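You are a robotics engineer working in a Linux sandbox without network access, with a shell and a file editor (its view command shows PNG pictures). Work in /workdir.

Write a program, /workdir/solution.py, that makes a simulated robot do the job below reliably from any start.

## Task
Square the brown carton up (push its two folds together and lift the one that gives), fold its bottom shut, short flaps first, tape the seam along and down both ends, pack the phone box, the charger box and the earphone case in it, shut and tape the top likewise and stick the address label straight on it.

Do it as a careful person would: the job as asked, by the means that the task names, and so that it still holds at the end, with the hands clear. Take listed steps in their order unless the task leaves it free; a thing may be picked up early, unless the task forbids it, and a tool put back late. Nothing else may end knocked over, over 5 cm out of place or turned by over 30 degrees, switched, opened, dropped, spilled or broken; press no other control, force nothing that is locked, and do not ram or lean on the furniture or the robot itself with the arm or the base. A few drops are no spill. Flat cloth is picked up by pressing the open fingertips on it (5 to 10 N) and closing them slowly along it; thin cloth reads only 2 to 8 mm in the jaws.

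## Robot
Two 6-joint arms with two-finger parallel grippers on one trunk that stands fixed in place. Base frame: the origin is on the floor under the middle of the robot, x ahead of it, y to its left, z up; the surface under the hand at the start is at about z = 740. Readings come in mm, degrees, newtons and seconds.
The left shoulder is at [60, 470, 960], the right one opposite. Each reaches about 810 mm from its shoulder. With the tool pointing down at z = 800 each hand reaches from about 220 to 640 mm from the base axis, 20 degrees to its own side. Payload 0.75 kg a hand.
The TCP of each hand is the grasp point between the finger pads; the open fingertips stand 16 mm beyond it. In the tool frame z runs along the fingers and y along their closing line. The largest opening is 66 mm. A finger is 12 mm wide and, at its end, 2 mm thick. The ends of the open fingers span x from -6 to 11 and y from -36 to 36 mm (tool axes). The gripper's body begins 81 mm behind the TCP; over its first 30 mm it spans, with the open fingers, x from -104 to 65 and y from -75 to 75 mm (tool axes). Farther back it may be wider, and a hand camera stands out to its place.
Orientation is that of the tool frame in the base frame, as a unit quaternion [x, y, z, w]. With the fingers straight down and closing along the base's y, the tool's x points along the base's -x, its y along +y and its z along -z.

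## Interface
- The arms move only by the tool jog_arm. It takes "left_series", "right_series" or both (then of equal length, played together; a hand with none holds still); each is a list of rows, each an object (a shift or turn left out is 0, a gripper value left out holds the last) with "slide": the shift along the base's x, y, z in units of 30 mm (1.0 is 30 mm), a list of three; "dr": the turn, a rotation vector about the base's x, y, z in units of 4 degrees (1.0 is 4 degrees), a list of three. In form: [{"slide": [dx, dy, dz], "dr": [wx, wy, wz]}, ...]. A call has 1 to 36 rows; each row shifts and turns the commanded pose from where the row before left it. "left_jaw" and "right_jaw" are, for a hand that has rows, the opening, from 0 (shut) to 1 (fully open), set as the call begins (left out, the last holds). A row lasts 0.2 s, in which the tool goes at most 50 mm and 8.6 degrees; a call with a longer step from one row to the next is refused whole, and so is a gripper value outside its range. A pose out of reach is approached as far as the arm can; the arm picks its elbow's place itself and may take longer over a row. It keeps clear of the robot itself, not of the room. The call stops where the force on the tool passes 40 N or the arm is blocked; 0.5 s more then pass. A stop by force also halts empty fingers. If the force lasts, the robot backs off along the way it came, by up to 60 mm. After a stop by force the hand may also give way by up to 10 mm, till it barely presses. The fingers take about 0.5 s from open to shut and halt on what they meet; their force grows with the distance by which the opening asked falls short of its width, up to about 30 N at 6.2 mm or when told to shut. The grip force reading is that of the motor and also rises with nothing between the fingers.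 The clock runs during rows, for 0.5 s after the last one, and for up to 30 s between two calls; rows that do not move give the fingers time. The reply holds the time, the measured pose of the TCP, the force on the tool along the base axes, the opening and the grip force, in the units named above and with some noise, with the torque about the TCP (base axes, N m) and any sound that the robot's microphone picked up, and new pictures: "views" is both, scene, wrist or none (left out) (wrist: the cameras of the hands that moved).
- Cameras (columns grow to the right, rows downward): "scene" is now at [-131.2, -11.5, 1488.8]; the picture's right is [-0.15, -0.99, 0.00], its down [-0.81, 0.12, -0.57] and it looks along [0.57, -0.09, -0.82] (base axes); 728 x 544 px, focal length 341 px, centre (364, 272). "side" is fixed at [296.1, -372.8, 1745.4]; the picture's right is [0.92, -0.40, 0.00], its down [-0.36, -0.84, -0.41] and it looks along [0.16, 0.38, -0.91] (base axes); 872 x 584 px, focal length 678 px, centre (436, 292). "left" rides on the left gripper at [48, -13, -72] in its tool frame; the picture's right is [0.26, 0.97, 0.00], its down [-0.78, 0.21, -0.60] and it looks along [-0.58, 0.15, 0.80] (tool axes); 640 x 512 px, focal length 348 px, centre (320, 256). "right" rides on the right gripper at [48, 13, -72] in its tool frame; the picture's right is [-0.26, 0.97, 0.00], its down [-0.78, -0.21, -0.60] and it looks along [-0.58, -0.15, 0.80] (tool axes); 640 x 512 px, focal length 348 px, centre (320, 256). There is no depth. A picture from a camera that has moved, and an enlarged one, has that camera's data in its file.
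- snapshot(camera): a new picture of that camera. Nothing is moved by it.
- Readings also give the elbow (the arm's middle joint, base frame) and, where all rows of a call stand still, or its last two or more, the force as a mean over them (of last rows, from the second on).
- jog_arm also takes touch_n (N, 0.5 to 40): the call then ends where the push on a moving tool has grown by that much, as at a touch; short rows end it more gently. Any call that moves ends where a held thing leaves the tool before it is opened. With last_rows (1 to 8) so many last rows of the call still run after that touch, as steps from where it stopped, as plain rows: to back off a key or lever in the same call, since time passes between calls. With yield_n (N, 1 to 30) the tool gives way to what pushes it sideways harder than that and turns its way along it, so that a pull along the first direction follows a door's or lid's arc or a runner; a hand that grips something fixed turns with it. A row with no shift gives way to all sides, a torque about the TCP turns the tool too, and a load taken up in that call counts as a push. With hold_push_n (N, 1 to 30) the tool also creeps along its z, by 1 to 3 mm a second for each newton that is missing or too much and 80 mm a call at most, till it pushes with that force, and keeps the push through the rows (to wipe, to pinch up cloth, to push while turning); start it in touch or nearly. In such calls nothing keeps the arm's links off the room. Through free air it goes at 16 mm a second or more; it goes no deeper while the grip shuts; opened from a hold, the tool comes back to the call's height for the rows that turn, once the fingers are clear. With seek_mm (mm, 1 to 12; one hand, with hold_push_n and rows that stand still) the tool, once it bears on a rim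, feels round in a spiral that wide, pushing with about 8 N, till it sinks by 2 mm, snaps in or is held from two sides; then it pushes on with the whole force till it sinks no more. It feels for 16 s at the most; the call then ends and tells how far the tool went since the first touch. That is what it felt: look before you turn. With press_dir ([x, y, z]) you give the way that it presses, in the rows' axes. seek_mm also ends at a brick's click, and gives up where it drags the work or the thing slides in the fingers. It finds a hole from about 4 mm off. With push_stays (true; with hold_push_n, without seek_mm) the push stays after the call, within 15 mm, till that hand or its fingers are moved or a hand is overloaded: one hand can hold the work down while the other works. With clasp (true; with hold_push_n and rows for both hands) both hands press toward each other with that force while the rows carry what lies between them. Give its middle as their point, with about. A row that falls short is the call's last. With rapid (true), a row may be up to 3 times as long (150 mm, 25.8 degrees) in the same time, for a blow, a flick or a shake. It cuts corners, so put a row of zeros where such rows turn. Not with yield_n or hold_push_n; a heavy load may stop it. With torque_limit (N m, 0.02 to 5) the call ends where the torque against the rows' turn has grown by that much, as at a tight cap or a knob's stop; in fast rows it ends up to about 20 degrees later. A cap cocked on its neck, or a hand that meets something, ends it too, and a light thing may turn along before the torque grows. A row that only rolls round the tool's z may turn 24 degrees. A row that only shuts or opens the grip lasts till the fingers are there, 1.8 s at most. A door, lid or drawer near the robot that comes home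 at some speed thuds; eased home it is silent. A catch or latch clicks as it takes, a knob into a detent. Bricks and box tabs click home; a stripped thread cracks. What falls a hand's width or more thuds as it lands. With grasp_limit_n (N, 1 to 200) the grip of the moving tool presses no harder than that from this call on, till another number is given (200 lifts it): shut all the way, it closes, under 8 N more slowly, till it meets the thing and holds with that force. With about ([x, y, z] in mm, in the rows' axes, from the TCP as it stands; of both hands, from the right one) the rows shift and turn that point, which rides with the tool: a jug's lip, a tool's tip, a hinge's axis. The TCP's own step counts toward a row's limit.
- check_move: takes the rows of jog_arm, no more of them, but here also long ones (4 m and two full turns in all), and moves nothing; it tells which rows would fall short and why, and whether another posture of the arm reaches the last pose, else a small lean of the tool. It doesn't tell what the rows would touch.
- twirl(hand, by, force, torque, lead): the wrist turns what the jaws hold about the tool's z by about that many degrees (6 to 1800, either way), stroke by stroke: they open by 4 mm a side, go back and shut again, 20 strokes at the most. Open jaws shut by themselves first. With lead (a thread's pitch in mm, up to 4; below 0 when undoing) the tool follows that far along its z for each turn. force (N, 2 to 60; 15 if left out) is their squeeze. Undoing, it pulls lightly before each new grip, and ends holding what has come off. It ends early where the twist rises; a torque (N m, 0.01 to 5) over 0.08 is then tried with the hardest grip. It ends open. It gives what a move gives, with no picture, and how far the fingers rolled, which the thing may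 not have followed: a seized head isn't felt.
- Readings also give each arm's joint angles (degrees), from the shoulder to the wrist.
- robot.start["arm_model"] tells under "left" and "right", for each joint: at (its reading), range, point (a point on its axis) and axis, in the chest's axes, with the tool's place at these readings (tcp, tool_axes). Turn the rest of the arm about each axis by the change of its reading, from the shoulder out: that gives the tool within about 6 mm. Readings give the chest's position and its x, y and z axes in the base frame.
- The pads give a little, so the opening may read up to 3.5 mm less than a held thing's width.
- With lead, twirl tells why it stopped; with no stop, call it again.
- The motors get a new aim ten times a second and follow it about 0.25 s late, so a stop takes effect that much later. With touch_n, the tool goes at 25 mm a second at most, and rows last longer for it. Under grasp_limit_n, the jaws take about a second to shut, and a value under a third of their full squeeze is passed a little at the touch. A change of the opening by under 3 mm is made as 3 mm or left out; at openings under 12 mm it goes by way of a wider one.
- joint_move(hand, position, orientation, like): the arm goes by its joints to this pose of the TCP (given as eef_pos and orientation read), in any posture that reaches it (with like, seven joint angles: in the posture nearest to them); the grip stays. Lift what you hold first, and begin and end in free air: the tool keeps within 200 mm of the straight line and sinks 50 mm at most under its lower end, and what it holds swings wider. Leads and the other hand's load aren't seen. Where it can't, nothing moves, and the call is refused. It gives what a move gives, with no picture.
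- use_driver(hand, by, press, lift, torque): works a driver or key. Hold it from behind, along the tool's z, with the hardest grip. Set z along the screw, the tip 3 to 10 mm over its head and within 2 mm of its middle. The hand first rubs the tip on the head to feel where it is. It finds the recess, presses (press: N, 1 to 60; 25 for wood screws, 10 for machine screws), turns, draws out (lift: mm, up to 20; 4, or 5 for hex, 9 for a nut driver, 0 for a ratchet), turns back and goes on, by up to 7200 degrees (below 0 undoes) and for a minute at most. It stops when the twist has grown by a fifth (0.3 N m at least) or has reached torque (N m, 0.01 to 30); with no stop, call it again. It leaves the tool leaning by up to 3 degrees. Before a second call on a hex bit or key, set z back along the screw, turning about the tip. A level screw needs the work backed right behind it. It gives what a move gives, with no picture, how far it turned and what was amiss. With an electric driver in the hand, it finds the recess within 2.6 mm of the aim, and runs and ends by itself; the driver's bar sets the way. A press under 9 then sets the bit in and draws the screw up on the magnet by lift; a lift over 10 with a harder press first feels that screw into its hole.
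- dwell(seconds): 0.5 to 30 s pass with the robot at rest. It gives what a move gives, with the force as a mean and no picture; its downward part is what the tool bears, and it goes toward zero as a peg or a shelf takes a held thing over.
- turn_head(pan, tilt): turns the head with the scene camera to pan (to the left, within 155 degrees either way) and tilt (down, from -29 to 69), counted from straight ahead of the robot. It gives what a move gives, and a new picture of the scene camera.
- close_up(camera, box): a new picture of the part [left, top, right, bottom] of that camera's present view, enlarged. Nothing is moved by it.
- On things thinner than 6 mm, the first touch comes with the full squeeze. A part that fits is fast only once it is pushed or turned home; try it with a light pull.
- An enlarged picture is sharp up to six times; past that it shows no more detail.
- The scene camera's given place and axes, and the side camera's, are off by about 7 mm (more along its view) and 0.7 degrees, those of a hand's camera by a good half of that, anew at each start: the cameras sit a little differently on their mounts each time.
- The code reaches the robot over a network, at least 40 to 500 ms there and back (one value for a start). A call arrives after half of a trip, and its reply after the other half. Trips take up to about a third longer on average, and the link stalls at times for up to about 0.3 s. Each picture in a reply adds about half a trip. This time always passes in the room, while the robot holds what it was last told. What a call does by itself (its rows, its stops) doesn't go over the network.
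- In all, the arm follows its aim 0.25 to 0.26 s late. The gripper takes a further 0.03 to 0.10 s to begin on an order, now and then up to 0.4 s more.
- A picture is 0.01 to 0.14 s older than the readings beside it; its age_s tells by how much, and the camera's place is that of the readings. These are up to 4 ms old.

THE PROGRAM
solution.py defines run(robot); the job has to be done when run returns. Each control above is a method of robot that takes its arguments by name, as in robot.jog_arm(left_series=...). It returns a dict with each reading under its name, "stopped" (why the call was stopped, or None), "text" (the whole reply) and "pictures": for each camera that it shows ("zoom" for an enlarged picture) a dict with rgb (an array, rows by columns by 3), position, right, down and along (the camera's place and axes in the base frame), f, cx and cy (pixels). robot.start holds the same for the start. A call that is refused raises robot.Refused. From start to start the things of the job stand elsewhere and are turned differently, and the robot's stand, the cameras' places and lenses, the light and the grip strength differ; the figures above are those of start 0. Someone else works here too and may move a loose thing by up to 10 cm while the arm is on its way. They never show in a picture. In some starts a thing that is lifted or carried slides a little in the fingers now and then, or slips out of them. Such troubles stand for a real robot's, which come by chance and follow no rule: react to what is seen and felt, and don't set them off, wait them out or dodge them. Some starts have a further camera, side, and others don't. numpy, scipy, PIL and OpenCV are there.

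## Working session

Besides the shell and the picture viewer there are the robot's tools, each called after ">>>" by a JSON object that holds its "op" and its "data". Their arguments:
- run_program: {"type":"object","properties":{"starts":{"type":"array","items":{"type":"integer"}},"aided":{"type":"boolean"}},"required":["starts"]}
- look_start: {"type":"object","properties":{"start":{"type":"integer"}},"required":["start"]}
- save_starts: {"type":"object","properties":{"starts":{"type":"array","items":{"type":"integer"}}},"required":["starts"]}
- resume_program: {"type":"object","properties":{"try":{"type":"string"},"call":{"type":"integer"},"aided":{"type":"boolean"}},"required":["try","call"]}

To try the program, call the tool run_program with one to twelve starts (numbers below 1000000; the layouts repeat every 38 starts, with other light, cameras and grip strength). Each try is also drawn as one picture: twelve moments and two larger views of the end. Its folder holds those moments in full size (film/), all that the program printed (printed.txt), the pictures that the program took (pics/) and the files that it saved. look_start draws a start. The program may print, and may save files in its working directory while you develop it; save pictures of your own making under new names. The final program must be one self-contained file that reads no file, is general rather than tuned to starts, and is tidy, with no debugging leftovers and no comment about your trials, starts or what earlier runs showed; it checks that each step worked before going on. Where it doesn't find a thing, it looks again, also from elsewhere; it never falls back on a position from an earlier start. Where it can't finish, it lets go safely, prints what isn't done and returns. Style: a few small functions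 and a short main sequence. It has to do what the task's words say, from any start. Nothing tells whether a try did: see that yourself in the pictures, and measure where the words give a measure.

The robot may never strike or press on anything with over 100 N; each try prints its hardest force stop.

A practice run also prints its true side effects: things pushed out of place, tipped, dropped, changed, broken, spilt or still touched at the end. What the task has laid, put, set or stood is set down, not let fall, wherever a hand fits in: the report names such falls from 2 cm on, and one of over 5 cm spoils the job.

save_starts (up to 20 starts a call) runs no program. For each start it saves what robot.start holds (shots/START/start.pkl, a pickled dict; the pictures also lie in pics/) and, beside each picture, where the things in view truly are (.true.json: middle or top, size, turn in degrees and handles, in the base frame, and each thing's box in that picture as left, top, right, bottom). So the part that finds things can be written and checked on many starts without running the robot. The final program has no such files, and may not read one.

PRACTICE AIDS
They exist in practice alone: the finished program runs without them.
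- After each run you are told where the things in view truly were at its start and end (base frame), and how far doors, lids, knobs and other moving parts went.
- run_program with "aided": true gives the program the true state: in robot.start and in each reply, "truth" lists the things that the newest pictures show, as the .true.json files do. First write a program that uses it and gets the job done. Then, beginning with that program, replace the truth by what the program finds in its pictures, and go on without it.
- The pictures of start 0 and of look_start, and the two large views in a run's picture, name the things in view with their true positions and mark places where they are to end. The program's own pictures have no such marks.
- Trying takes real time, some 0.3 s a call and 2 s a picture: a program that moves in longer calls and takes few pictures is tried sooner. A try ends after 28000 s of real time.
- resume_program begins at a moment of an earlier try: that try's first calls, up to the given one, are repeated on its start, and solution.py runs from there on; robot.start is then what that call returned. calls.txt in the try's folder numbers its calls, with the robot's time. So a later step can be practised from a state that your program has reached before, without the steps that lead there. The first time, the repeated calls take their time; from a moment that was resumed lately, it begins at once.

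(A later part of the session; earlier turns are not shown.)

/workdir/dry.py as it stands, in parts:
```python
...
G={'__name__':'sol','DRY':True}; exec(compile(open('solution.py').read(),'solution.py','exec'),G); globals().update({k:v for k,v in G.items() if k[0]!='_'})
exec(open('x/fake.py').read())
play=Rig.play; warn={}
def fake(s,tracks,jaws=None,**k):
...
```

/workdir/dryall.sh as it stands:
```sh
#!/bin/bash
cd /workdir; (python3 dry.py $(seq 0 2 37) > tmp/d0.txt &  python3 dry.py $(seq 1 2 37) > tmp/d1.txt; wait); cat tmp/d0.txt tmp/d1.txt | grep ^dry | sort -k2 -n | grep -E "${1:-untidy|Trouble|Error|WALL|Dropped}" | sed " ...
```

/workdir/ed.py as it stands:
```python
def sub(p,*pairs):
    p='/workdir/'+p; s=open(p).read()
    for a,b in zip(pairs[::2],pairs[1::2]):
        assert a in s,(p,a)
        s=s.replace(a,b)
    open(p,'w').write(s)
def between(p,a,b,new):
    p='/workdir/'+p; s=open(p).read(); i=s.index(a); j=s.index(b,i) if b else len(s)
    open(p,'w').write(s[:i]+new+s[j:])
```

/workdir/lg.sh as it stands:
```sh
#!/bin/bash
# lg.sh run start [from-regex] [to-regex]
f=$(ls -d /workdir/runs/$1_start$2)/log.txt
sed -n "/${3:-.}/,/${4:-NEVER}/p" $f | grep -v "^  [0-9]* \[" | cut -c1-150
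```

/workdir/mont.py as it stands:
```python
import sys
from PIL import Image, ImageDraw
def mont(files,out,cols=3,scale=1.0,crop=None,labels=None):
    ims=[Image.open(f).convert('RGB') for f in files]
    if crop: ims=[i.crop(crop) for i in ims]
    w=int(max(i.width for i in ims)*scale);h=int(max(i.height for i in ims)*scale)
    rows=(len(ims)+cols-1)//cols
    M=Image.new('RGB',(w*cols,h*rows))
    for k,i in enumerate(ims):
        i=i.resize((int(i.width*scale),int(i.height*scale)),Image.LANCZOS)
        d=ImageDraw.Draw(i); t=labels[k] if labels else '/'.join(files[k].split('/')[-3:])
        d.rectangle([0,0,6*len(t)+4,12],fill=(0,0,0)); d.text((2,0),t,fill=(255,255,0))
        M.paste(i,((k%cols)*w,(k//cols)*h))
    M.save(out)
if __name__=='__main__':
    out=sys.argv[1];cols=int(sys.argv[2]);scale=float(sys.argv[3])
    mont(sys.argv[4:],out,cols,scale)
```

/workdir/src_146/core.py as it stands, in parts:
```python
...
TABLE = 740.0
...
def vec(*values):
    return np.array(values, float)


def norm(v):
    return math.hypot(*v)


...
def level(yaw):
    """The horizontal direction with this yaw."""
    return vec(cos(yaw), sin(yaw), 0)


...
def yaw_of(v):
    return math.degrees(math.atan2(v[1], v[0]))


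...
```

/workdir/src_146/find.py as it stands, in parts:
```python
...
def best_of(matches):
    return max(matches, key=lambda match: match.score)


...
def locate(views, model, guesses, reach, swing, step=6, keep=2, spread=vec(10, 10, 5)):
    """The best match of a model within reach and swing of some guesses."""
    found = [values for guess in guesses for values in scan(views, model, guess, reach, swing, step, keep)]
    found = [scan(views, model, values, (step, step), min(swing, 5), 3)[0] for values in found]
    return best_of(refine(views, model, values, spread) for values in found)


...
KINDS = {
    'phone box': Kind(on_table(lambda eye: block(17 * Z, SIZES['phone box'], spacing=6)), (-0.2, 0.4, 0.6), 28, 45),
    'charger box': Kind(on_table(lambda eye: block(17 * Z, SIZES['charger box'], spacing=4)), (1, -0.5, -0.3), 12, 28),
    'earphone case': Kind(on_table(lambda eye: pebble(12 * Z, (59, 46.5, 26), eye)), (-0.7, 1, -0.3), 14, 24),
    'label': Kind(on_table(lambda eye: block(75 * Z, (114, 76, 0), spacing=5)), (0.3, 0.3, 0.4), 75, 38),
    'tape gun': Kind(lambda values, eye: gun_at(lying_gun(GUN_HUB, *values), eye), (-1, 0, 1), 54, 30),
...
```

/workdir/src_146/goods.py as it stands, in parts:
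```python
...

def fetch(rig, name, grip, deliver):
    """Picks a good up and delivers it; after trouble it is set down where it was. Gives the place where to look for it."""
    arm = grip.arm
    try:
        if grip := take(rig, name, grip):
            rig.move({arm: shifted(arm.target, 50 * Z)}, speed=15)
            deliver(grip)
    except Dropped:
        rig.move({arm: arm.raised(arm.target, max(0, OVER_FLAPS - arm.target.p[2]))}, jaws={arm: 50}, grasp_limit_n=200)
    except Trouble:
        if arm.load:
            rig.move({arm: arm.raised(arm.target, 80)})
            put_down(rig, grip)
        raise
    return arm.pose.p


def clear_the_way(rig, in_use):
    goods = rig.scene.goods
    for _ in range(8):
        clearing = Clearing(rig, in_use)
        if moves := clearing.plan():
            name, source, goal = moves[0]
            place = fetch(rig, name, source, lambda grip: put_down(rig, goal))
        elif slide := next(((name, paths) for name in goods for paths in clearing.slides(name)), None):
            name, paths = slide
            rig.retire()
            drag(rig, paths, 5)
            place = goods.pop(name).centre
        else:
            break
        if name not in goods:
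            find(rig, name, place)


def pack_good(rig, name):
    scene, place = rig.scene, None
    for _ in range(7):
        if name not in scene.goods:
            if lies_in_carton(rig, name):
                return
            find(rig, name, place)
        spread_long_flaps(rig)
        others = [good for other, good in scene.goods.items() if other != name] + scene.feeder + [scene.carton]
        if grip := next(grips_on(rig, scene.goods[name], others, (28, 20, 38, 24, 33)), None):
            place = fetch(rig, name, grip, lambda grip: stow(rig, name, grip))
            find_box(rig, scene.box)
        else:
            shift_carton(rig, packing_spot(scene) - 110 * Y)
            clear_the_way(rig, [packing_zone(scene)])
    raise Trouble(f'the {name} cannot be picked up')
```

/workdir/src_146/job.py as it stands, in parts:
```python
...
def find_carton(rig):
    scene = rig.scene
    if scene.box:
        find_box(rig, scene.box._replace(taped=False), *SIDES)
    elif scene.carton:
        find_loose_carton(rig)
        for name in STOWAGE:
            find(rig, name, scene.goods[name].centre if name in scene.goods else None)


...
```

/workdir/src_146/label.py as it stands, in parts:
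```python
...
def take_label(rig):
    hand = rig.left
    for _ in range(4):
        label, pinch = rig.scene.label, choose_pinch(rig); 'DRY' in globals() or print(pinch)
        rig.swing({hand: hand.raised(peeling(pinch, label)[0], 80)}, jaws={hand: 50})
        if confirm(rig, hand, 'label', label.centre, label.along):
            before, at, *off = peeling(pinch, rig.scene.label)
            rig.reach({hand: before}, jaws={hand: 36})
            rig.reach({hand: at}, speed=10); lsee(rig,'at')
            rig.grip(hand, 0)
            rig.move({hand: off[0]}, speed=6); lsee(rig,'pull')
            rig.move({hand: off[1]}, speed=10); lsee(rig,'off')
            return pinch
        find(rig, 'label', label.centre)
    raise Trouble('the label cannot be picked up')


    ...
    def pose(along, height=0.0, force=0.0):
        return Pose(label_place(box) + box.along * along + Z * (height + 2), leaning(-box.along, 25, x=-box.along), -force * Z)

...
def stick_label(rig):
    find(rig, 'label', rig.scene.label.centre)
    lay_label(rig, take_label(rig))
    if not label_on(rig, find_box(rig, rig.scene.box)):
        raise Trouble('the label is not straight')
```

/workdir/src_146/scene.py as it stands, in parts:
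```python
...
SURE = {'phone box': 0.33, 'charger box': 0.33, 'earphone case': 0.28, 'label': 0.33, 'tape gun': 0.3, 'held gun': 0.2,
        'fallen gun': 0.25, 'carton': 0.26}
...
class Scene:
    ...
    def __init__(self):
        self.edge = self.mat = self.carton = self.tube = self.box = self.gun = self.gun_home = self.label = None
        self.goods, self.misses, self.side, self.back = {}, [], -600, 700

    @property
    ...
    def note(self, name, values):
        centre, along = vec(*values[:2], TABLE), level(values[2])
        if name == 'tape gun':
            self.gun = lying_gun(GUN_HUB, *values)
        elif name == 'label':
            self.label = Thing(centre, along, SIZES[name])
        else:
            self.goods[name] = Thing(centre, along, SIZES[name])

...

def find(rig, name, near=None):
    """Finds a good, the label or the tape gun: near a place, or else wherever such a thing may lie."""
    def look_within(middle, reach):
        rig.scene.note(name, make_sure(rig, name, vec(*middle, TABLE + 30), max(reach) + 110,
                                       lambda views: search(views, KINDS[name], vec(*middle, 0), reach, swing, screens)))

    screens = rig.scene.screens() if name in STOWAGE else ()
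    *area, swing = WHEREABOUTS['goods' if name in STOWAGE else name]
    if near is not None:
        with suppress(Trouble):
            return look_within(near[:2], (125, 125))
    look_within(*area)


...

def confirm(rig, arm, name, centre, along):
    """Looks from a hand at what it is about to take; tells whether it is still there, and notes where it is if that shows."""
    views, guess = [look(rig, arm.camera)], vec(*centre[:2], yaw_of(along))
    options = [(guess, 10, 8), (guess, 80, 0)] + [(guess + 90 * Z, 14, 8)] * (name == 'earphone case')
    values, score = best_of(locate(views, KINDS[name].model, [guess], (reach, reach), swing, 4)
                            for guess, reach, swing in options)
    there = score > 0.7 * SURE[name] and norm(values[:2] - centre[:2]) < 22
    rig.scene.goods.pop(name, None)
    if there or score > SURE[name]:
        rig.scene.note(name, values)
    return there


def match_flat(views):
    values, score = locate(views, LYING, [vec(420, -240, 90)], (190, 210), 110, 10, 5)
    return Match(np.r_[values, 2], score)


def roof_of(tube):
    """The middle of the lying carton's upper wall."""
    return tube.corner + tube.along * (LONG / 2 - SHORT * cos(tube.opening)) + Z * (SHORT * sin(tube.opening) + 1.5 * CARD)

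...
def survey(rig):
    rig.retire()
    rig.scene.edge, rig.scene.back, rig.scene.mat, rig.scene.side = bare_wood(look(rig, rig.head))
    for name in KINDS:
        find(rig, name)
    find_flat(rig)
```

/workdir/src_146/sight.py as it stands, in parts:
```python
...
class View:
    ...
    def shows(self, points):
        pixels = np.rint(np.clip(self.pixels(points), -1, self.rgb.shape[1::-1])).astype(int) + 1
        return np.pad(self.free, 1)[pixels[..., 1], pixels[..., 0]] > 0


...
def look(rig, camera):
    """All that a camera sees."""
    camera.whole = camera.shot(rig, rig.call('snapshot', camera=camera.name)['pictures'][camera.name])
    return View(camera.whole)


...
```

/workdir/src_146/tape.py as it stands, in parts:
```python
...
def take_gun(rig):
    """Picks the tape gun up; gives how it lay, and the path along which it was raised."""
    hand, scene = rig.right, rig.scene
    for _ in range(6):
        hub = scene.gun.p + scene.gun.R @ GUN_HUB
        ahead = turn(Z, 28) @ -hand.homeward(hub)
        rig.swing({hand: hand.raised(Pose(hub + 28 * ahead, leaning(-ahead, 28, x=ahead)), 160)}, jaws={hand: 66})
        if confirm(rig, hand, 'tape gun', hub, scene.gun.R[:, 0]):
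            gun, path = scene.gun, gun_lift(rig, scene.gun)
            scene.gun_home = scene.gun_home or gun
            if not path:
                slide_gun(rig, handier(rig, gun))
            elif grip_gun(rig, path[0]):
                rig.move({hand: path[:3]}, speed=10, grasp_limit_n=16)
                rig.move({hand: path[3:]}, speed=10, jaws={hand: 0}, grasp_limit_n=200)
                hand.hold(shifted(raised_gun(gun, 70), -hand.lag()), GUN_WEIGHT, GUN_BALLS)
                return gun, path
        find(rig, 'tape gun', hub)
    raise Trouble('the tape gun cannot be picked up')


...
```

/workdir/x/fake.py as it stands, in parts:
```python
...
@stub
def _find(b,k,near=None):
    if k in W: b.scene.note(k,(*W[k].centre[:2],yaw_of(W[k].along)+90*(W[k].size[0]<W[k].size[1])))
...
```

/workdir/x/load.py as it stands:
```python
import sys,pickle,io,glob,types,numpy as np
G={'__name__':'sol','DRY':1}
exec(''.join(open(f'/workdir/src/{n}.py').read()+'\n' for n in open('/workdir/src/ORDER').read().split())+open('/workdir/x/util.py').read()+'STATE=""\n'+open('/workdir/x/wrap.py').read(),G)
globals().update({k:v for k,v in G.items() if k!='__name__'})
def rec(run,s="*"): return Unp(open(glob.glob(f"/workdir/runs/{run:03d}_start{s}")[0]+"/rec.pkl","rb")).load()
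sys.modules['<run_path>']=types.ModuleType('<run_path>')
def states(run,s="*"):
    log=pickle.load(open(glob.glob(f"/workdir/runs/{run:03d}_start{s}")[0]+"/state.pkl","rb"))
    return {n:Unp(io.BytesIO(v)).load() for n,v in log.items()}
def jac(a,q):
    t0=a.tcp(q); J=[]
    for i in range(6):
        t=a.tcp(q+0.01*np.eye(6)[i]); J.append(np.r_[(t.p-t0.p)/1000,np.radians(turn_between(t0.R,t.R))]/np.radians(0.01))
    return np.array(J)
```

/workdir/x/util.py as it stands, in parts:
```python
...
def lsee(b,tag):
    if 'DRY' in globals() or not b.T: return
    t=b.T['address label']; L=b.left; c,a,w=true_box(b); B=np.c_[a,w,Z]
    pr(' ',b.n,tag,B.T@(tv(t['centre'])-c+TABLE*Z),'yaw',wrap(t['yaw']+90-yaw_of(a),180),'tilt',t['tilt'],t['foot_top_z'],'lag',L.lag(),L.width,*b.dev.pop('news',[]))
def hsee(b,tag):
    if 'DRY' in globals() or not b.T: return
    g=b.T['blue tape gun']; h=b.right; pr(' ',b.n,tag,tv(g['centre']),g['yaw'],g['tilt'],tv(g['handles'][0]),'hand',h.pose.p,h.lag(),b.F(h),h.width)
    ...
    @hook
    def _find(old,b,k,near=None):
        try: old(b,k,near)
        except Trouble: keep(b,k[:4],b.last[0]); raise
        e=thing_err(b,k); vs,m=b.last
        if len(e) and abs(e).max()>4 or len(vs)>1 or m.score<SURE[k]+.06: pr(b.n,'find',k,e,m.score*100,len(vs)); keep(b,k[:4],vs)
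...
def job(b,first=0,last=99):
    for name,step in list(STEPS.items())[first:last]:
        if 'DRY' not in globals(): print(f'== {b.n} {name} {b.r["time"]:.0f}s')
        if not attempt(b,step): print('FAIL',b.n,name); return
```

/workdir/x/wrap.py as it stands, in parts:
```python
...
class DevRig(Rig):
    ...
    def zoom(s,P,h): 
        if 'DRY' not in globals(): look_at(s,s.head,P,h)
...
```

```bash
cd /workdir && cat > tmp/e.py <<'EOF'
from ed import *
sub('src/scene.py',
"        self.goods, self.misses, self.side, self.back = {}, [], -600, 700\n",
"        self.side, self.back = -600, 700\n        self.goods, self.places = {}, {}        # the goods known to lie on the table; where each thing was last\n        self.misses, self.doubts = [], []       # grips that missed; places at which a hand's camera made nothing out\n",
"        centre, along = vec(*values[:2], TABLE), level(values[2])\n        if name == 'tape gun':",
"        centre, along = vec(*values[:2], TABLE), level(values[2])\n        self.places[name] = centre\n        if name == 'tape gun':",
'def find(rig, name, near=None):\n    """Finds a good, the label or the tape gun: near a place, or else wherever such a thing may lie."""',
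'def find(rig, name):\n    """Finds a good, the label or the tape gun: near where it was last, or else wherever such a thing may lie."""',
"    if near is not None:\n        with suppress(Trouble):\n            return look_within(near[:2], (125, 125))",
"    if name in rig.scene.places:\n        with suppress(Trouble):\n            return look_within(rig.scene.places[name][:2], (125, 125))")
between('src/scene.py','def confirm(','def match_flat(','''def confirm(rig, arm, name, centre, along):
    """Looks from a hand at what it is about to take; tells whether it is still there, and notes where it is if that shows.

    If the hand's camera makes nothing out, the thing has to be found again; when it is then where it was, that will do.
    """
    scene, views, guess = rig.scene, [look(rig, arm.camera)], vec(*centre[:2], yaw_of(along))
    options = [(guess, 10, 8), (guess, 80, 0)] + [(guess + 90 * Z, 14, 8)] * (name == 'earphone case')
    values, score = best_of(locate(views, KINDS[name].model, [guess], (reach, reach), swing, 4)
                            for guess, reach, swing in options)
    there = norm(values[:2] - centre[:2]) < 22
    if score > SURE[name] * (0.7 if there else 1):
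        scene.note(name, values)
        return there
    if any(norm(centre[:2] - place) < 12 for place in scene.doubts):
        return True
    scene.doubts.append(centre[:2])
    scene.goods.pop(name, None)
    return False


''')
sub('src/job.py',"            find(rig, name, scene.goods[name].centre if name in scene.goods else None)","            find(rig, name)")
sub('src/label.py',"        find(rig, 'label', label.centre)","        find(rig, 'label')","    find(rig, 'label', rig.scene.label.centre)","    find(rig, 'label')")
sub('src/tape.py',"        find(rig, 'tape gun', hub)","        rig.scene.places['tape gun'] = hub\n        find(rig, 'tape gun')")
sub('src/goods.py',
'after trouble it is set down where it was. Gives the place where to look for it."""','after trouble it is set down where it was."""',
"        raise\n    return arm.pose.p\n","        raise\n    rig.scene.places[name] = arm.pose.p\n",
"            place = fetch(rig, name, source,","            fetch(rig, name, source,",
"            place = goods.pop(name).centre\n","            del goods[name]\n",
"            find(rig, name, place)\n\n","            find(rig, name)\n\n",
"    scene, place = rig.scene, None\n","    scene = rig.scene\n",
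"            find(rig, name, place)\n","            find(rig, name)\n",
"            place = fetch(rig, name, grip,","            fetch(rig, name, grip,")
sub('x/util.py',"    def _find(old,b,k,near=None):\n        try: old(b,k,near)","    def _find(old,b,k):\n        try: old(b,k)",
"*b.dev.pop('news',[]))\ndef hsee","*b.dev.pop('news',[]))\n    b.zoom(L.pose.p,130)\ndef hsee")
EOF
PYTHONPATH=. python3 tmp/e.py; grep -n "find(rig" src/*.py
```

```text
src/goods.py:238:            find(rig, name)
src/goods.py:247:            find(rig, name)
src/job.py:25:            find(rig, name)
src/label.py:54:        find(rig, 'label')
src/label.py:94:    find(rig, 'label')
src/scene.py:90:def find(rig, name):
src/scene.py:215:        find(rig, name)
src/tape.py:118:        find(rig, 'tape gun')
```

```bash
cd /workdir && cat > tmp/e.py <<'EOF'
from ed import *
sub('src/tape.py',"        rig.scene.places['tape gun'] = hub\n","")
sub('src/goods.py',"    rig.scene.places[name] = arm.pose.p\n","    if name not in rig.scene.goods:\n        rig.scene.places[name] = arm.pose.p\n")
sub('x/fake.py',"def _find(b,k,near=None):","def _find(b,k):")
EOF
PYTHONPATH=. python3 tmp/e.py
./mk.py x/m1.py; time ./dryall.sh
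```

```text
dry 25 ok 397 (l views_of 41/95/15)
l views_of x38 41/95/15; l push_short_flaps x1 44/58/10;
done
real	5m1.891s
user	8m56.527s
sys	0m0.563s
```

>>> {"op": "run_program", "data": {"starts": [122,127,131,148,23], "aided": true}}

```text
start 122: the program ran to its end; ended at 1707 s after 728 calls; force stops 0; side effects: none; picture: runs/148_start122/film.png
truly, at the start (base frame, mm): brown carton middle [512.0, -218.0, 742.0], turned -83.0 degrees; phone box middle [405.0, -26.0, 757.0], turned -9.0 degrees; brown carton inside top [470.0, -223.0, 818.0], turned -83.0 degrees; charger box middle [395.0, 120.0, 757.0], turned 35.0 degrees; earphone case middle [499.0, 131.0, 752.0], turned 18.0 degrees; address label middle [558.0, 1.0, 815.0], turned -78.0 degrees; yellow test lead middle [375.0, 287.0, 743.0]; brown carton left bottom flap middle [426.0, -193.0, 748.0], turned to 0.0 degrees (shut 90.0, open 0.0); brown carton front bottom flap middle [426.0, -228.0, 742.0], turned to 0.0 degrees (shut 90.0, open 0.0); label feeder middle [583.0, 7.0, 777.0], turned -78.0 degrees; brown carton back bottom flap middle [444.0, -377.0, 751.0], turned to 0.0 degrees (shut 90.0, open 0.0); white test lead middle [480.0, 289.0, 742.0]; brown carton left wall middle [507.0, -183.0, 748.0], turned to 2.0 degrees (shut 90.0, open 0.0); brown carton back wall middle [529.0, -367.0, 751.0], turned to 178.0 degrees (shut 90.0, open 0.0); brown carton left top flap middle [589.0, -173.0, 748.0], turned to 0.0 degrees (shut 90.0, open 0.0); brown carton front top flap middle [597.0, -208.0, 742.0], turned to 0.0 degrees (shut 90.0, open 0.0)
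truly, at the end (base frame, mm): brown carton middle [324.0, -163.0, 790.0], turned 138.0 degrees; phone box middle [420.0, -93.0, 764.0], turned -43.0 degrees; brown carton inside top [375.0, -106.0, 748.0], turned 138.0 degrees; charger box middle [365.0, -149.0, 763.0], turned 47.0 degrees; earphone case middle [396.0, -85.0, 793.0], turned -43.0 degrees; address label middle [349.0, -117.0, 840.0], turned -130.0 degrees; yellow banana plug middle [353.0, 432.0, 746.0], turned 0.0 degrees; yellow banana plug middle [397.0, 430.0, 746.0], turned 0.0 degrees; white usb plug middle [458.0, 432.0, 744.0], turned 0.0 degrees; blue tape gun middle [501.0, -584.0, 769.0], turned -1.0 degrees; white usb plug middle [502.0, 431.0, 744.0], turned 0.0 degrees; yellow test lead middle [376.0, 284.0, 743.0]
truly, parts that move: brown carton left bottom flap turns from 90 (shut) to 0 (open) degrees: 0 at the start, -0.3 to 150.7 on the way, 89.7 at the end; brown carton front bottom flap turns from 90 (shut) to 0 (open) degrees: 0 at the start, -1.1 to 90.4 on the way, 90 at the end; brown carton back bottom flap turns from 90 (shut) to 0 (open) degrees: 0 at the start, -22.6 to 90.5 on the way, 90 at the end; brown carton left wall turns from 90 (shut) to 0 (open) degrees: 2 at the start, 2 to 135 on the way, 87.5 at the end; brown carton back wall turns from 90 (shut) to 0 (open) degrees: 178 at the start, 45 to 178 on the way, 92.5 at the end; brown carton left top flap turns from 90 (shut) to 0 (open) degrees: 0 at the start, -0.5 to 131.9 on the way, 90 at the end; brown carton front top flap turns from 90 (shut) to 0 (open) degrees: 0 at the start, -60.9 to 90.4 on the way, 90.3 at the end; brown carton back top flap turns from 90 (shut) to 0 (open) degrees: 0 at the start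, -64.9 to 90.5 on the way, 90.3 at the end
727 box [372 -105] 138 2 [82 90 105 90] 39 e [0 1] 0 th 88 [-13 -1 15 0]
label [-6 6 2]

start 127: the program ran to its end; ended at 1603 s after 645 calls; force stops 0; side effects: none; picture: runs/148_start127/film.png
truly, at the start (base frame, mm): brown carton middle [396.0, -171.0, 742.0], turned -106.0 degrees; phone box middle [314.0, 111.0, 757.0], turned 102.0 degrees; brown carton inside top [356.0, -160.0, 818.0], turned -106.0 degrees; charger box middle [349.0, 233.0, 757.0], turned 100.0 degrees; earphone case middle [421.0, 101.0, 752.0], turned -113.0 degrees; address label middle [561.0, 189.0, 815.0], turned -114.0 degrees; brown carton left bottom flap middle [326.0, -115.0, 748.0], turned to 0.0 degrees (shut 90.0, open 0.0); brown carton front bottom flap middle [313.0, -148.0, 742.0], turned to 0.0 degrees (shut 90.0, open 0.0); brown carton left wall middle [406.0, -137.0, 748.0], turned to 2.0 degrees (shut 90.0, open 0.0); brown carton back bottom flap middle [273.0, -292.0, 751.0], turned to 0.0 degrees (shut 90.0, open 0.0); brown carton left top flap middle [485.0, -159.0, 748.0], turned to 0.0 degrees (shut 90.0, open 0.0); brown carton back wall middle [356.0, -316.0, 751.0], turned to 178.0 degrees (shut 90.0, open 0.0); brown carton front top flap middle [479.0, -194.0, 742.0], turned to 0.0 degrees (shut 90.0, open 0.0); brown carton back top flap middle [439.0, -339.0, 751.0], turned to 0.0 degrees (shut 90.0, open 0.0); label feeder middle [584.0, 178.0, 777.0], turned -114.0 degrees; yellow test lead middle [325.0, 386.0, 743.0]
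truly, at the end (base frame, mm): brown carton middle [327.0, -137.0, 790.0], turned 137.0 degrees; phone box middle [613.0, -190.0, 757.0], turned 89.0 degrees; brown carton inside top [379.0, -81.0, 748.0], turned 137.0 degrees; charger box middle [349.0, 233.0, 757.0], turned 100.0 degrees; earphone case middle [421.0, 101.0, 752.0], turned -113.0 degrees; address label middle [561.0, 189.0, 815.0], turned -114.0 degrees; yellow banana plug middle [303.0, 533.0, 746.0], turned 0.0 degrees; yellow banana plug middle [347.0, 533.0, 746.0], turned 0.0 degrees; white usb plug middle [408.0, 531.0, 744.0], turned 0.0 degrees; yellow test lead middle [325.0, 386.0, 743.0]; white usb plug middle [452.0, 531.0, 744.0], turned 0.0 degrees; white test lead middle [430.0, 389.0, 742.0]; blue tape gun middle [531.0, -496.0, 769.0], turned 17.0 degrees; brown carton front top flap middle [313.0, -152.0, 871.0], turned to -31.4 degrees (shut 90.0, open 0.0)
truly, parts that move: brown carton left bottom flap turns from 90 (shut) to 0 (open) degrees: 0 at the start, 0 to 152.2 on the way, 90.2 at the end; brown carton front bottom flap turns from 90 (shut) to 0 (open) degrees: 0 at the start, -4.7 to 90.4 on the way, 90.3 at the end; brown carton left wall turns from 90 (shut) to 0 (open) degrees: 2 at the start, 2 to 134.2 on the way, 87.4 at the end; brown carton back bottom flap turns from 90 (shut) to 0 (open) degrees: 0 at the start, -19.9 to 90.5 on the way, 90.3 at the end; brown carton left top flap turns from 90 (shut) to 0 (open) degrees: 0 at the start, 0 to 0 on the way, -0 at the end; brown carton back wall turns from 90 (shut) to 0 (open) degrees: 178 at the start, 45.8 to 178 on the way, 92.6 at the end; brown carton front top flap turns from 90 (shut) to 0 (open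) degrees: 0 at the start, -62.3 to 1.7 on the way, -31.4 at the end; brown carton back top flap turns from 90 (shut) to 0 (open) degrees: 0 at the start, -58.8 to 1.7 on the way, -29.5 at the end
STOP 72 stopped in row 1 (right hand): the held thing left the tool; the commanded pose is now the measured one
RETRY 558 the phone box cannot be picked up pack_good:1635
RETRY 586 the phone box is nowhere to be seen make_sure:1064 < look_within:1070 < find:1078 < _find:2539 < pack_good:1626
RETRY 614 the phone box is nowhere to be seen make_sure:1064 < look_within:1070 < find:1078 < _find:2539 < pack_good:1626
RETRY 642 the phone box is nowhere to be seen make_sure:1064 < look_within:1070 < find:1078 < _find:2539 < pack_good:1626
FAIL 645 pack the phone box
  642 at l [275 523 1064] lag [5 -3 -4] [4 1 1] 66 r [279 -518 1065] lag [1 -2 -5] [5 0 5] 66
FAIL 645 pack the phone box

start 131: the program ran to its end; ended at 1661 s after 628 calls; force stops 0; side effects: none; picture: runs/148_start131/film.png
truly, at the start (base frame, mm): brown carton middle [367.0, -184.0, 742.0], turned -97.0 degrees; phone box middle [331.0, 80.0, 757.0], turned -64.0 degrees; brown carton inside top [325.0, -179.0, 818.0], turned -97.0 degrees; charger box middle [450.0, 104.0, 757.0], turned -49.0 degrees; earphone case middle [599.0, 138.0, 752.0], turned 57.0 degrees; address label middle [556.0, 2.0, 815.0], turned -100.0 degrees; brown carton left wall middle [371.0, -149.0, 748.0], turned to 2.0 degrees (shut 90.0, open 0.0); brown carton left top flap middle [453.0, -159.0, 748.0], turned to 0.0 degrees (shut 90.0, open 0.0); brown carton left bottom flap middle [289.0, -139.0, 748.0], turned to 0.0 degrees (shut 90.0, open 0.0); brown carton front top flap middle [452.0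, -195.0, 742.0], turned to 0.0 degrees (shut 90.0, open 0.0); brown carton front bottom flap middle [281.0, -173.0, 742.0], turned to 0.0 degrees (shut 90.0, open 0.0); brown carton back wall middle [348.0, -333.0, 751.0], turned to 178.0 degrees (shut 90.0, open 0.0); brown carton back top flap middle [434.0, -343.0, 751.0], turned to 0.0 degrees (shut 90.0, open 0.0); brown carton back bottom flap middle [262.0, -322.0, 751.0], turned to 0.0 degrees (shut 90.0, open 0.0); label feeder middle [582.0, -2.0, 777.0], turned -100.0 degrees; yellow test lead middle [325.0, 286.0, 743.0]
truly, at the end (base frame, mm): brown carton middle [309.0, -150.0, 790.0], turned 135.0 degrees; phone box middle [415.0, -89.0, 764.0], turned 131.0 degrees; brown carton inside top [364.0, -96.0, 748.0], turned 135.0 degrees; charger box middle [346.0, -132.0, 763.0], turned 44.0 degrees; earphone case middle [385.0, -76.0, 793.0], turned 45.0 degrees; address label middle [339.0, -108.0, 840.0], turned -134.0 degrees; yellow banana plug middle [303.0, 433.0, 746.0], turned 0.0 degrees; yellow banana plug middle [347.0, 433.0, 746.0], turned 0.0 degrees; white usb plug middle [408.0, 431.0, 744.0], turned 0.0 degrees; white usb plug middle [452.0, 431.0, 744.0], turned 0.0 degrees; blue tape gun middle [508.0, -616.0, 769.0], turned -3.0 degrees; yellow test lead middle [325.0, 286.0, 743.0]; bench meter middle [600.0, 550.0, 790.0], turned -90.0 degrees; white test lead middle [430.0, 289.0, 742.0]
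truly, parts that move: brown carton left wall turns from 90 (shut) to 0 (open) degrees: 2 at the start, 2 to 134.8 on the way, 87.5 at the end; brown carton left top flap turns from 90 (shut) to 0 (open) degrees: 0 at the start, -0.5 to 132.9 on the way, 90 at the end; brown carton left bottom flap turns from 90 (shut) to 0 (open) degrees: 0 at the start, 0 to 151 on the way, 89.7 at the end; brown carton front top flap turns from 90 (shut) to 0 (open) degrees: 0 at the start, -61.5 to 90.4 on the way, 90.3 at the end; brown carton front bottom flap turns from 90 (shut) to 0 (open) degrees: 0 at the start, -1.3 to 90.4 on the way, 90 at the end; brown carton back wall turns from 90 (shut) to 0 (open) degrees: 178 at the start, 45.2 to 178 on the way, 92.5 at the end; brown carton back top flap turns from 90 (shut) to 0 (open) degrees: 0 at the start, -58.1 to 90.4 on the way, 90.3 at the end; brown carton back bottom flap turns from 90 (shut) to 0 (open) degrees: 0 at the start, -22.8 to 90.5 on the way, 90 at the end
627 box [366 -96] 135 3 [81 89 85 91] 40 e [1 -1] 0 th 88 [-13 -1 -5 1]
label [-3 5 1]

start 148: the program ran to its end; ended at 1479 s after 655 calls; force stops 0; side effects: none; picture: runs/148_start148/film.png
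truly, at the start (base frame, mm): brown carton middle [430.0, -195.0, 742.0], turned -90.0 degrees; phone box middle [320.0, 30.0, 757.0], turned -88.0 degrees; brown carton inside top [388.0, -195.0, 818.0], turned -90.0 degrees; charger box middle [433.0, 0.0, 757.0], turned -85.0 degrees; earphone case middle [607.0, -78.0, 752.0], turned 124.0 degrees; address label middle [585.0, 30.0, 815.0], turned -90.0 degrees; brown carton back wall middle [430.0, -345.0, 751.0], turned to 178.0 degrees (shut 90.0, open 0.0); brown carton back top flap middle [516.0, -345.0, 751.0], turned to 0.0 degrees (shut 90.0, open 0.0); brown carton back bottom flap middle [344.0, -345.0, 751.0], turned to 0.0 degrees (shut 90.0, open 0.0); brown carton front top flap middle [516.0, -195.0, 742.0], turned to 0.0 degrees (shut 90.0, open 0.0); brown carton left wall middle [430.0, -160.0, 748.0], turned to 2.0 degrees (shut 90.0, open 0.0); brown carton left top flap middle [512.0, -160.0, 748.0], turned to 0.0 degrees (shut 90.0, open 0.0); brown carton front bottom flap middle [344.0, -195.0, 742.0], turned to 0.0 degrees (shut 90.0, open 0.0); brown carton left bottom flap middle [348.0, -160.0, 748.0], turned to 0.0 degrees (shut 90.0, open 0.0); label feeder middle [611.0, 30.0, 777.0], turned -90.0 degrees; blue tape gun middle [464.0, -593.0, 769.0], turned 5.0 degrees
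truly, at the end (base frame, mm): brown carton middle [317.0, -163.0, 790.0], turned 137.0 degrees; phone box middle [419.0, -98.0, 764.0], turned 133.0 degrees; brown carton inside top [369.0, -107.0, 748.0], turned 137.0 degrees; charger box middle [354.0, -146.0, 763.0], turned -135.0 degrees; earphone case middle [392.0, -87.0, 793.0], turned 138.0 degrees; address label middle [344.0, -121.0, 840.0], turned -132.0 degrees; yellow banana plug middle [303.0, 433.0, 746.0], turned 0.0 degrees; yellow banana plug middle [347.0, 433.0, 746.0], turned 0.0 degrees; white usb plug middle [408.0, 431.0, 744.0], turned 0.0 degrees; blue tape gun middle [468.0, -593.0, 769.0], turned 7.0 degrees; white usb plug middle [452.0, 431.0, 744.0], turned 0.0 degrees; yellow test lead middle [325.0, 286.0, 743.0]; bench meter middle [600.0, 550.0, 790.0], turned -90.0 degrees; white test lead middle [430.0, 289.0, 742.0]
truly, parts that move: brown carton back wall turns from 90 (shut) to 0 (open) degrees: 178 at the start, 45 to 178 on the way, 92.6 at the end; brown carton back top flap turns from 90 (shut) to 0 (open) degrees: 0 at the start, -62.4 to 90.5 on the way, 90.3 at the end; brown carton back bottom flap turns from 90 (shut) to 0 (open) degrees: 0 at the start, -27 to 90.5 on the way, 90 at the end; brown carton front top flap turns from 90 (shut) to 0 (open) degrees: 0 at the start, -62 to 90.4 on the way, 90.3 at the end; brown carton left wall turns from 90 (shut) to 0 (open) degrees: 2 at the start, 2 to 135 on the way, 87.4 at the end; brown carton left top flap turns from 90 (shut) to 0 (open) degrees: 0 at the start, -1.1 to 132.9 on the way, 90 at the end; brown carton front bottom flap turns from 90 (shut) to 0 (open) degrees: 0 at the start, -6.2 to 90.4 on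 the way, 90 at the end; brown carton left bottom flap turns from 90 (shut) to 0 (open) degrees: 0 at the start, -0.7 to 150.6 on the way, 89.7 at the end
654 box [373 -107] 137 3 [79 90 95 91] 38 e [1 0] 0 th 87 [-16 0 5 0]
label [-4 4 1]

start 23: the program ran to its end; ended at 1683 s after 651 calls; force stops 0; side effects: none; picture: runs/148_start23/film.png
truly, at the start (base frame, mm): brown carton middle [445.0, -123.0, 742.0], turned -102.0 degrees; phone box middle [318.0, 188.0, 757.0], turned -82.0 degrees; brown carton inside top [403.0, -115.0, 818.0], turned -102.0 degrees; charger box middle [427.0, 219.0, 757.0], turned -160.0 degrees; earphone case middle [611.0, 219.0, 752.0], turned -71.0 degrees; address label middle [522.0, 107.0, 815.0], turned -100.0 degrees; brown carton left bottom flap middle [371.0, -72.0, 748.0], turned to 0.0 degrees (shut 90.0, open 0.0); brown carton front bottom flap middle [360.0, -106.0, 742.0], turned to 0.0 degrees (shut 90.0, open 0.0); brown carton back bottom flap middle [329.0, -252.0, 751.0], turned to 0.0 degrees (shut 90.0, open 0.0); brown carton left wall middle [452.0, -89.0, 748.0], turned to 2.0 degrees (shut 90.0, open 0.0); brown carton back wall middle [413.0, -270.0, 751.0], turned to 178.0 degrees (shut 90.0, open 0.0); brown carton left top flap middle [533.0, -106.0, 748.0], turned to 0.0 degrees (shut 90.0, open 0.0); brown carton front top flap middle [529.0, -141.0, 742.0], turned to 0.0 degrees (shut 90.0, open 0.0); label feeder middle [547.0, 102.0, 777.0], turned -100.0 degrees; brown carton back top flap middle [498.0, -288.0, 751.0], turned to 0.0 degrees (shut 90.0, open 0.0); yellow test lead middle [325.0, 386.0, 743.0]
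truly, at the end (base frame, mm): brown carton middle [325.0, -168.0, 790.0], turned 137.0 degrees; phone box middle [426.0, -103.0, 764.0], turned -48.0 degrees; brown carton inside top [377.0, -112.0, 748.0], turned 137.0 degrees; charger box middle [362.0, -152.0, 763.0], turned -134.0 degrees; earphone case middle [401.0, -94.0, 793.0], turned -33.0 degrees; address label middle [358.0, -128.0, 840.0], turned -133.0 degrees; yellow banana plug middle [303.0, 533.0, 746.0], turned 0.0 degrees; yellow banana plug middle [347.0, 533.0, 746.0], turned 0.0 degrees; white usb plug middle [408.0, 531.0, 744.0], turned 0.0 degrees; yellow test lead middle [325.0, 386.0, 743.0]; blue tape gun middle [431.0, -472.0, 769.0], turned 1.0 degrees; white usb plug middle [452.0, 531.0, 744.0], turned 0.0 degrees; white test lead middle [430.0, 389.0, 742.0]; bench meter middle [600.0, 650.0, 790.0], turned -90.0 degrees
truly, parts that move: brown carton left bottom flap turns from 90 (shut) to 0 (open) degrees: 0 at the start, -0.5 to 150.3 on the way, 89.7 at the end; brown carton front bottom flap turns from 90 (shut) to 0 (open) degrees: 0 at the start, -7.6 to 90.4 on the way, 90 at the end; brown carton back bottom flap turns from 90 (shut) to 0 (open) degrees: 0 at the start, -20.8 to 90.6 on the way, 90 at the end; brown carton left wall turns from 90 (shut) to 0 (open) degrees: 2 at the start, 2 to 134.7 on the way, 87.5 at the end; brown carton back wall turns from 90 (shut) to 0 (open) degrees: 178 at the start, 45.3 to 178 on the way, 92.5 at the end; brown carton left top flap turns from 90 (shut) to 0 (open) degrees: 0 at the start, -1.7 to 133 on the way, 90 at the end; brown carton front top flap turns from 90 (shut) to 0 (open) degrees: 0 at the start, -60.5 to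 90.4 on the way, 90.3 at the end; brown carton back top flap turns from 90 (shut) to 0 (open) degrees: 0 at the start, -61 to 90.5 on the way, 90.3 at the end
650 box [380 -105] 138 2 [82 89 88 90] 38 e [8 1] 1 th 88 [-13 -2 -2 0]
label [2 2 1]
```

```bash
cd /workdir; ./lg.sh 148 127 | cut -c1-140 | head -30; echo ...; ./lg.sh 148 127 "pack the phone" | head -50
```

```text
== 0 calibrate the arms 0s
2 aim left [0 0 0] [0 0 0]
3 aim right [0 0 0] [0 0 0]
== 51 find the things 89s
gauge [-2 -6 0]
56 find earphone case [-2 -2 4] 37 1
57 find label [-1 -5 -1] 58 1
58 find tape gun [-14 5 -2] 53 1
59 flat [369 -248] 74 34 e [-5 2] -1
== 59 square the carton up 99s
61 confirm phon r True [2 -7 -1] 34
63 confirm phon r True [3 -10 -1] 27
  68 down 20 0 r [315 96 765] lag [0 -1 -2] [2 2 4] 66
  70 shut r [315 96 757] lag [0 -1 -1] [-5 -10 3] 57
STOP 72 stopped in row 1 (right hand): the held thing left the tool; the commanded pose is now the measured one
75 aim left [0 1 -5] [0 -1 0]
76 aim right [3 1 10] [-1 -1 0]
79 confirm phon r True [1 -8 -1] 31
84 confirm phon r True [-2 -12 -2] 27
  88 down 20 0 r [312 84 769] lag [1 -1 -6] [1 1 9] 65
  90 shut r [307 92 769] lag [6 -9 -13] [-2 -2 12] 1
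96 confirm phon r True [0 -10 -1] 27
101 confirm phon r True [-2 -14 -1] 28
  104 down 28 0 r [331 93 770] lag [-3 -2 -7] [-4 -6 8] 66
  106 shut r [333 93 759] lag [-4 -2 -3] [-4 -7 5] 57
116 find phone box [-9 -1 -1] 42 1
126 flat [353 -192] 82 34 e [-6 2] 0
135 flat [361 -194] 84 32 e [-6 2] -1
145 flat [376 -190] 91 32 e [-5 1] 0
171 tube [378 -225] 90 89 32 true 91
...
== 355 pack the phone box 866s
  363 drawn [0 -1 0 0] th 87 [372 -86] 137 r [1 0 -1] 7
367 box [368 -85] 136 2 [0 -2 3 2] 40 e [-3 1] -1 th 87 [0 -1 3 2]
  376 drawn [0 -2 0 0] th 87 [371 -89] 138 r [0 0 -1] 15
  384 drawn [0 -2 0 1] th 87 [372 -88] 138 l [-1 -1 1] 14 r [0 2 -1] 8
  385 bent [0 -62 0 -59] th 87 [376 -88] 137 l [2 3 0] 9 r [4 2 0] 7
390 box [371 -86] 136 2 [0 -31 3 -28] 47 e [-4 -1] -1 th 87 [0 0 3 2]
392 confirm phon r True [-5 -10 -2] 31
397 confirm phon r True [-9 -16 -1] 26
  400 down 28 0 r [558 -220 770] lag [-1 -1 -7] [-8 -3 12] 66
  402 shut r [563 -218 769] lag [-7 -4 -13] [-6 -3 15] 44
406 box [371 -86] 136 2 [0 -32 2 -28] 47 e [-4 -1] -1 th 87 [0 0 2 1]
  407 inside phone box scene 13
  408 inside phone box scene 9
  411 inside phone box right 2
  411 inside phone box right 2
  414 inside phone box left 3
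  414 inside phone box left 3
419 find phone box [-6 1 -2] 39 1
421 confirm phon r True [-6 -9 -2] 31
426 confirm phon r True [11 -14 -2] 28
  429 down 28 0 r [591 -218 771] lag [-3 -2 -8] [-15 -5 10] 66
432 box [371 -86] 136 2 [1 -31 2 -28] 47 e [-4 -1] -1 th 87 [0 0 2 1]
  433 inside phone box scene 13
  434 inside phone box scene 9
  437 inside phone box right 2
  437 inside phone box right 2
  440 inside phone box left 2
  440 inside phone box left 2
445 find phone box [-6 1 -1] 43 1
447 confirm phon r True [-3 -10 -2] 27
451 confirm phon r True [10 -13 -2] 32
  454 down 28 0 r [593 -218 771] lag [-5 0 -8] [-2 -3 9] 66
457 box [371 -86] 136 2 [1 -31 2 -28] 47 e [-4 -1] -1 th 87 [0 0 2 1]
  458 inside phone box scene 13
  459 inside phone box scene 9
  462 inside phone box right 2
  462 inside phone box right 2
  465 inside phone box left 0
  465 inside phone box left 0
470 find phone box [-7 1 -1] 40 1
472 confirm phon r True [-6 -8 -2] 33
474 confirm phon r True [10 -13 -2] 28
  477 down 28 0 r [592 -218 771] lag [-2 1 -8] [-13 -4 12] 66
480 box [371 -86] 136 2 [0 -31 3 -28] 47 e [-4 -1] -1 th 87 [0 0 3 2]
  481 inside phone box scene 12
  482 inside phone box scene 8
  485 inside phone box right 2
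  485 inside phone box right 2
  488 inside phone box left 1
```

```bash
cd /workdir && for s in 122 131 148 23; do sed -n '/stick the label/,$p' runs/148_start$s/log.txt | grep -v " box " | cut -c1-120; done; for s in 122 131 148 23; do grep -E "^[0-9]+ (flat|tube) |RETRY" runs/148_start$s/log.txt | tr '\n' '|'; echo; done
```

```text
== 668 stick the label on 1612s
Pinch(roll=-1, swing=-60, slope=45)
671 confirm labe l True [0 -1 -1] 53
  679 at [-73 -200 815] yaw 54 tilt 0 [814 816] lag [-2 0 -2] 36
  682 pull [-56 -178 841] yaw 56 tilt 25 [815 867] lag [-3 1 -3] 0
  684 off [-41 -162 898] yaw 55 tilt 54 [852 944] lag [-1 0 -1] 0
  689 over [12 26 882] yaw 2 tilt 48 [840 923] lag [1 0 -1] 0
  691 10 [3 26 854] yaw 1 tilt 1 [840 868] lag [0 2 -11] 0
  708 dabbed [3 26 854] yaw 1 tilt 0 [839 868] lag [-1 4 -10] 0
  711 out [9 26 840] yaw 2 tilt 0 [839 840] lag [0 3 -4] 14
  724 done [9 26 840] yaw 2 tilt 0 [839 840] lag [-1 2 -7] 14
label [-6 6 2]
== 564 stick the label on 1543s
Pinch(roll=1, swing=-10, slope=35)
567 confirm labe l True [0 -2 0] 38
  575 at [-74 -202 815] yaw 32 tilt 0 [814 816] lag [0 -1 1] 36
  578 pull [-47 -185 840] yaw 33 tilt 26 [815 865] lag [0 1 -2] 0
  580 off [-32 -178 906] yaw 33 tilt 46 [866 946] lag [-1 -1 -2] 0
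  584 over [10 28 886] yaw 0 tilt 39 [853 920] lag [1 1 0] 0
  586 10 [4 27 848] yaw 1 tilt 0 [839 856] lag [1 0 -2] 0
  604 dabbed [4 27 848] yaw 1 tilt 0 [839 856] lag [0 2 -1] 0
  607 out [6 25 840] yaw 1 tilt 0 [839 840] lag [0 0 -4] 14
  623 done [5 26 840] yaw 1 tilt 0 [839 840] lag [-1 0 -6] 14
label [-3 5 1]
== 597 stick the label on 1376s
Pinch(roll=-1, swing=-30, slope=20)
601 confirm labe l True [0 0 0] 39
  605 at [-71 -247 815] yaw 43 tilt 0 [814 816] lag [0 0 0] 36
  608 pull [-46 -226 837] yaw 43 tilt 25 [815 860] lag [0 0 -1] 0
  610 off [-39 -220 911] yaw 43 tilt 34 [882 940] lag [0 -1 -1] 0
  617 over [10 27 887] yaw 1 tilt 42 [851 922] lag [0 0 -1] 0
  619 10 [5 27 849] yaw 1 tilt 0 [839 858] lag [0 1 -2] 0
  634 dabbed [4 27 849] yaw 1 tilt 0 [839 858] lag [0 2 -2] 0
  637 out [5 27 840] yaw 1 tilt 0 [839 840] lag [-2 1 0] 14
  650 done [5 27 840] yaw 1 tilt 0 [839 840] lag [-1 -1 -2] 14
label [-4 4 1]
== 587 stick the label on 1565s
588 find label [2 5 2] 52 1
Pinch(roll=-1, swing=0, slope=20)
590 confirm labe l True [0 5 2] 40
  596 at [40 -259 815] yaw 33 tilt 0 [814 816] lag [0 0 -1] 36
  599 pull [67 -239 836] yaw 34 tilt 24 [815 858] lag [-1 1 0] 0
  601 off [74 -234 910] yaw 34 tilt 34 [881 940] lag [0 1 -1] 0
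  605 over [9 26 886] yaw 0 tilt 40 [852 919] lag [1 0 1] 0
  607 10 [-1 25 848] yaw 1 tilt 0 [839 856] lag [-2 0 -1] 0
  626 dabbed [-2 25 848] yaw 1 tilt 0 [839 856] lag [-2 1 -2] 0
  629 out [0 25 840] yaw 0 tilt 0 [839 840] lag [-1 0 3] 14
  646 done [0 25 840] yaw 0 tilt 0 [839 840] lag [0 0 -3] 14
label [2 2 1]
58 flat [517 -295] 96 40 e [-2 -2] 0|149 flat [445 -283] 94 40 e [-2 -2] -1|159 flat [351 -251] 91 40 e [-2 -1] 0|184 tube [354 -281] 90 87 42 true 87|
59 flat [361 -261] 83 35 e [0 -1] 0|95 flat [335 -194] 90 33 e [-3 -1] 0|120 tube [340 -240] 90 92 35 true 92|
59 flat [436 -272] 90 38 e [0 0] 0|137 flat [391 -216] 91 34 e [-1 1] 1|147 flat [371 -191] 89 35 e [0 1] 0|172 tube [372 -224] 88 86 32 true 86|
59 flat [436 -191] 79 40 e [10 2] 2|69 flat [339 -143] 90 29 e [13 0] 1|93 tube [352 -174] 92 85 30 true 84|
```

```bash
cd /workdir && P=runs/148_start122/pics; python3 mont.py tmp/a.png 3 0.7 $(ls $P/*zoom.png | tail -10 | head -6); cat v/base.py
```

```text
exec(open('/workdir/x/load.py').read())
import json,time
np.set_printoptions(precision=2)
class Body:
    def __init__(s,errors=None):
        s.left,s.right=s.arms=Arm('left'),Arm('right'); s.head=Camera('scene'); s.cams={c.name:c for c in(s.head,s.left.camera,s.right.camera)}
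        for a in s.arms: a.joints=a.goal=np.zeros(6); a.width=66
        for k,e in (errors or {}).items():
            s.cams[k].errors=e
            if s.cams[k].arm: s.cams[k].arm.offsets=e[6:]
    def view(s,p): return View(Shot(s.cams[p['cam']],dict(p,rgb=cv2.imdecode(p['rgb'],1) if p['rgb'].ndim<3 else p['rgb']),p['joints'],p['width'],p.get('limbs',[])))
def unp(f): return Unp(open(f,'rb')).load()
def tile(ims,cols,name='a',scale=1):
    h=max(i.shape[0] for i in ims); w=max(i.shape[1] for i in ims); M=np.zeros((h*-(-len(ims)//cols),w*cols,3),np.uint8)
    for k,i in enumerate(ims): M[k//cols*h:][:i.shape[0],k%cols*w:][:,:i.shape[1]]=i if i.ndim==3 else i[...,None]
    cv2.imwrite(f'/workdir/tmp/{name}.png',cv2.resize(M[...,::-1],None,fx=scale,fy=scale,interpolation=cv2.INTER_AREA))
def draw(v,shapes,gamma=.7,crop=None,size=None):
    im=(255*(v.rgb/255.)**gamma).astype(np.uint8); k=1; o=np.zeros(2)
    if crop is not None:
        c=v.pixels(crop[0]); h=crop[1]*v.f/norm(crop[0]-v.p); k=size/2/h; o=size/2-k*c
        im=cv2.warpAffine(im,np.c_[np.eye(2)*k,o],(size,size),flags=cv2.INTER_CUBIC)
    for sh,col in zip(shapes,[(255,0,0),(0,255,255),(255,0,255),(0,255,0),(255,255,0),(0,0,255)]*3):
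        if not isinstance(sh,Shape): sh=sh[0](sh[1],v.p)
        for u in v.pixels(sh.points[in_sight(v,sh)])*k+o:
            if abs(u).max()<3000: cv2.circle(im,tuple((u*16).round().astype(int)),16,col,-1,cv2.LINE_AA,4)
    return im
def survey_of(run,s):
    d=unp(f'/workdir/runs/{run}_start{s}/cal.pkl'); b=Body(d['errors']); return b,[b.view(p) for p in d['survey']],d['T']

def kept(run,s,pat):
    for f in sorted(glob.glob(f'/workdir/runs/{run}_start{s}/v{pat}.pkl')):
        d=unp(f); b=Body(d['errors']); b.T=d['T']; b.gauge=d['gauge']; b.args=d.get('args'); b.scene=Scene(); b.name=f.split('/')[-2][:3]+'_'+f.split('start')[-1][:-4]; yield b,[b.view(p) for p in d['views']]
```

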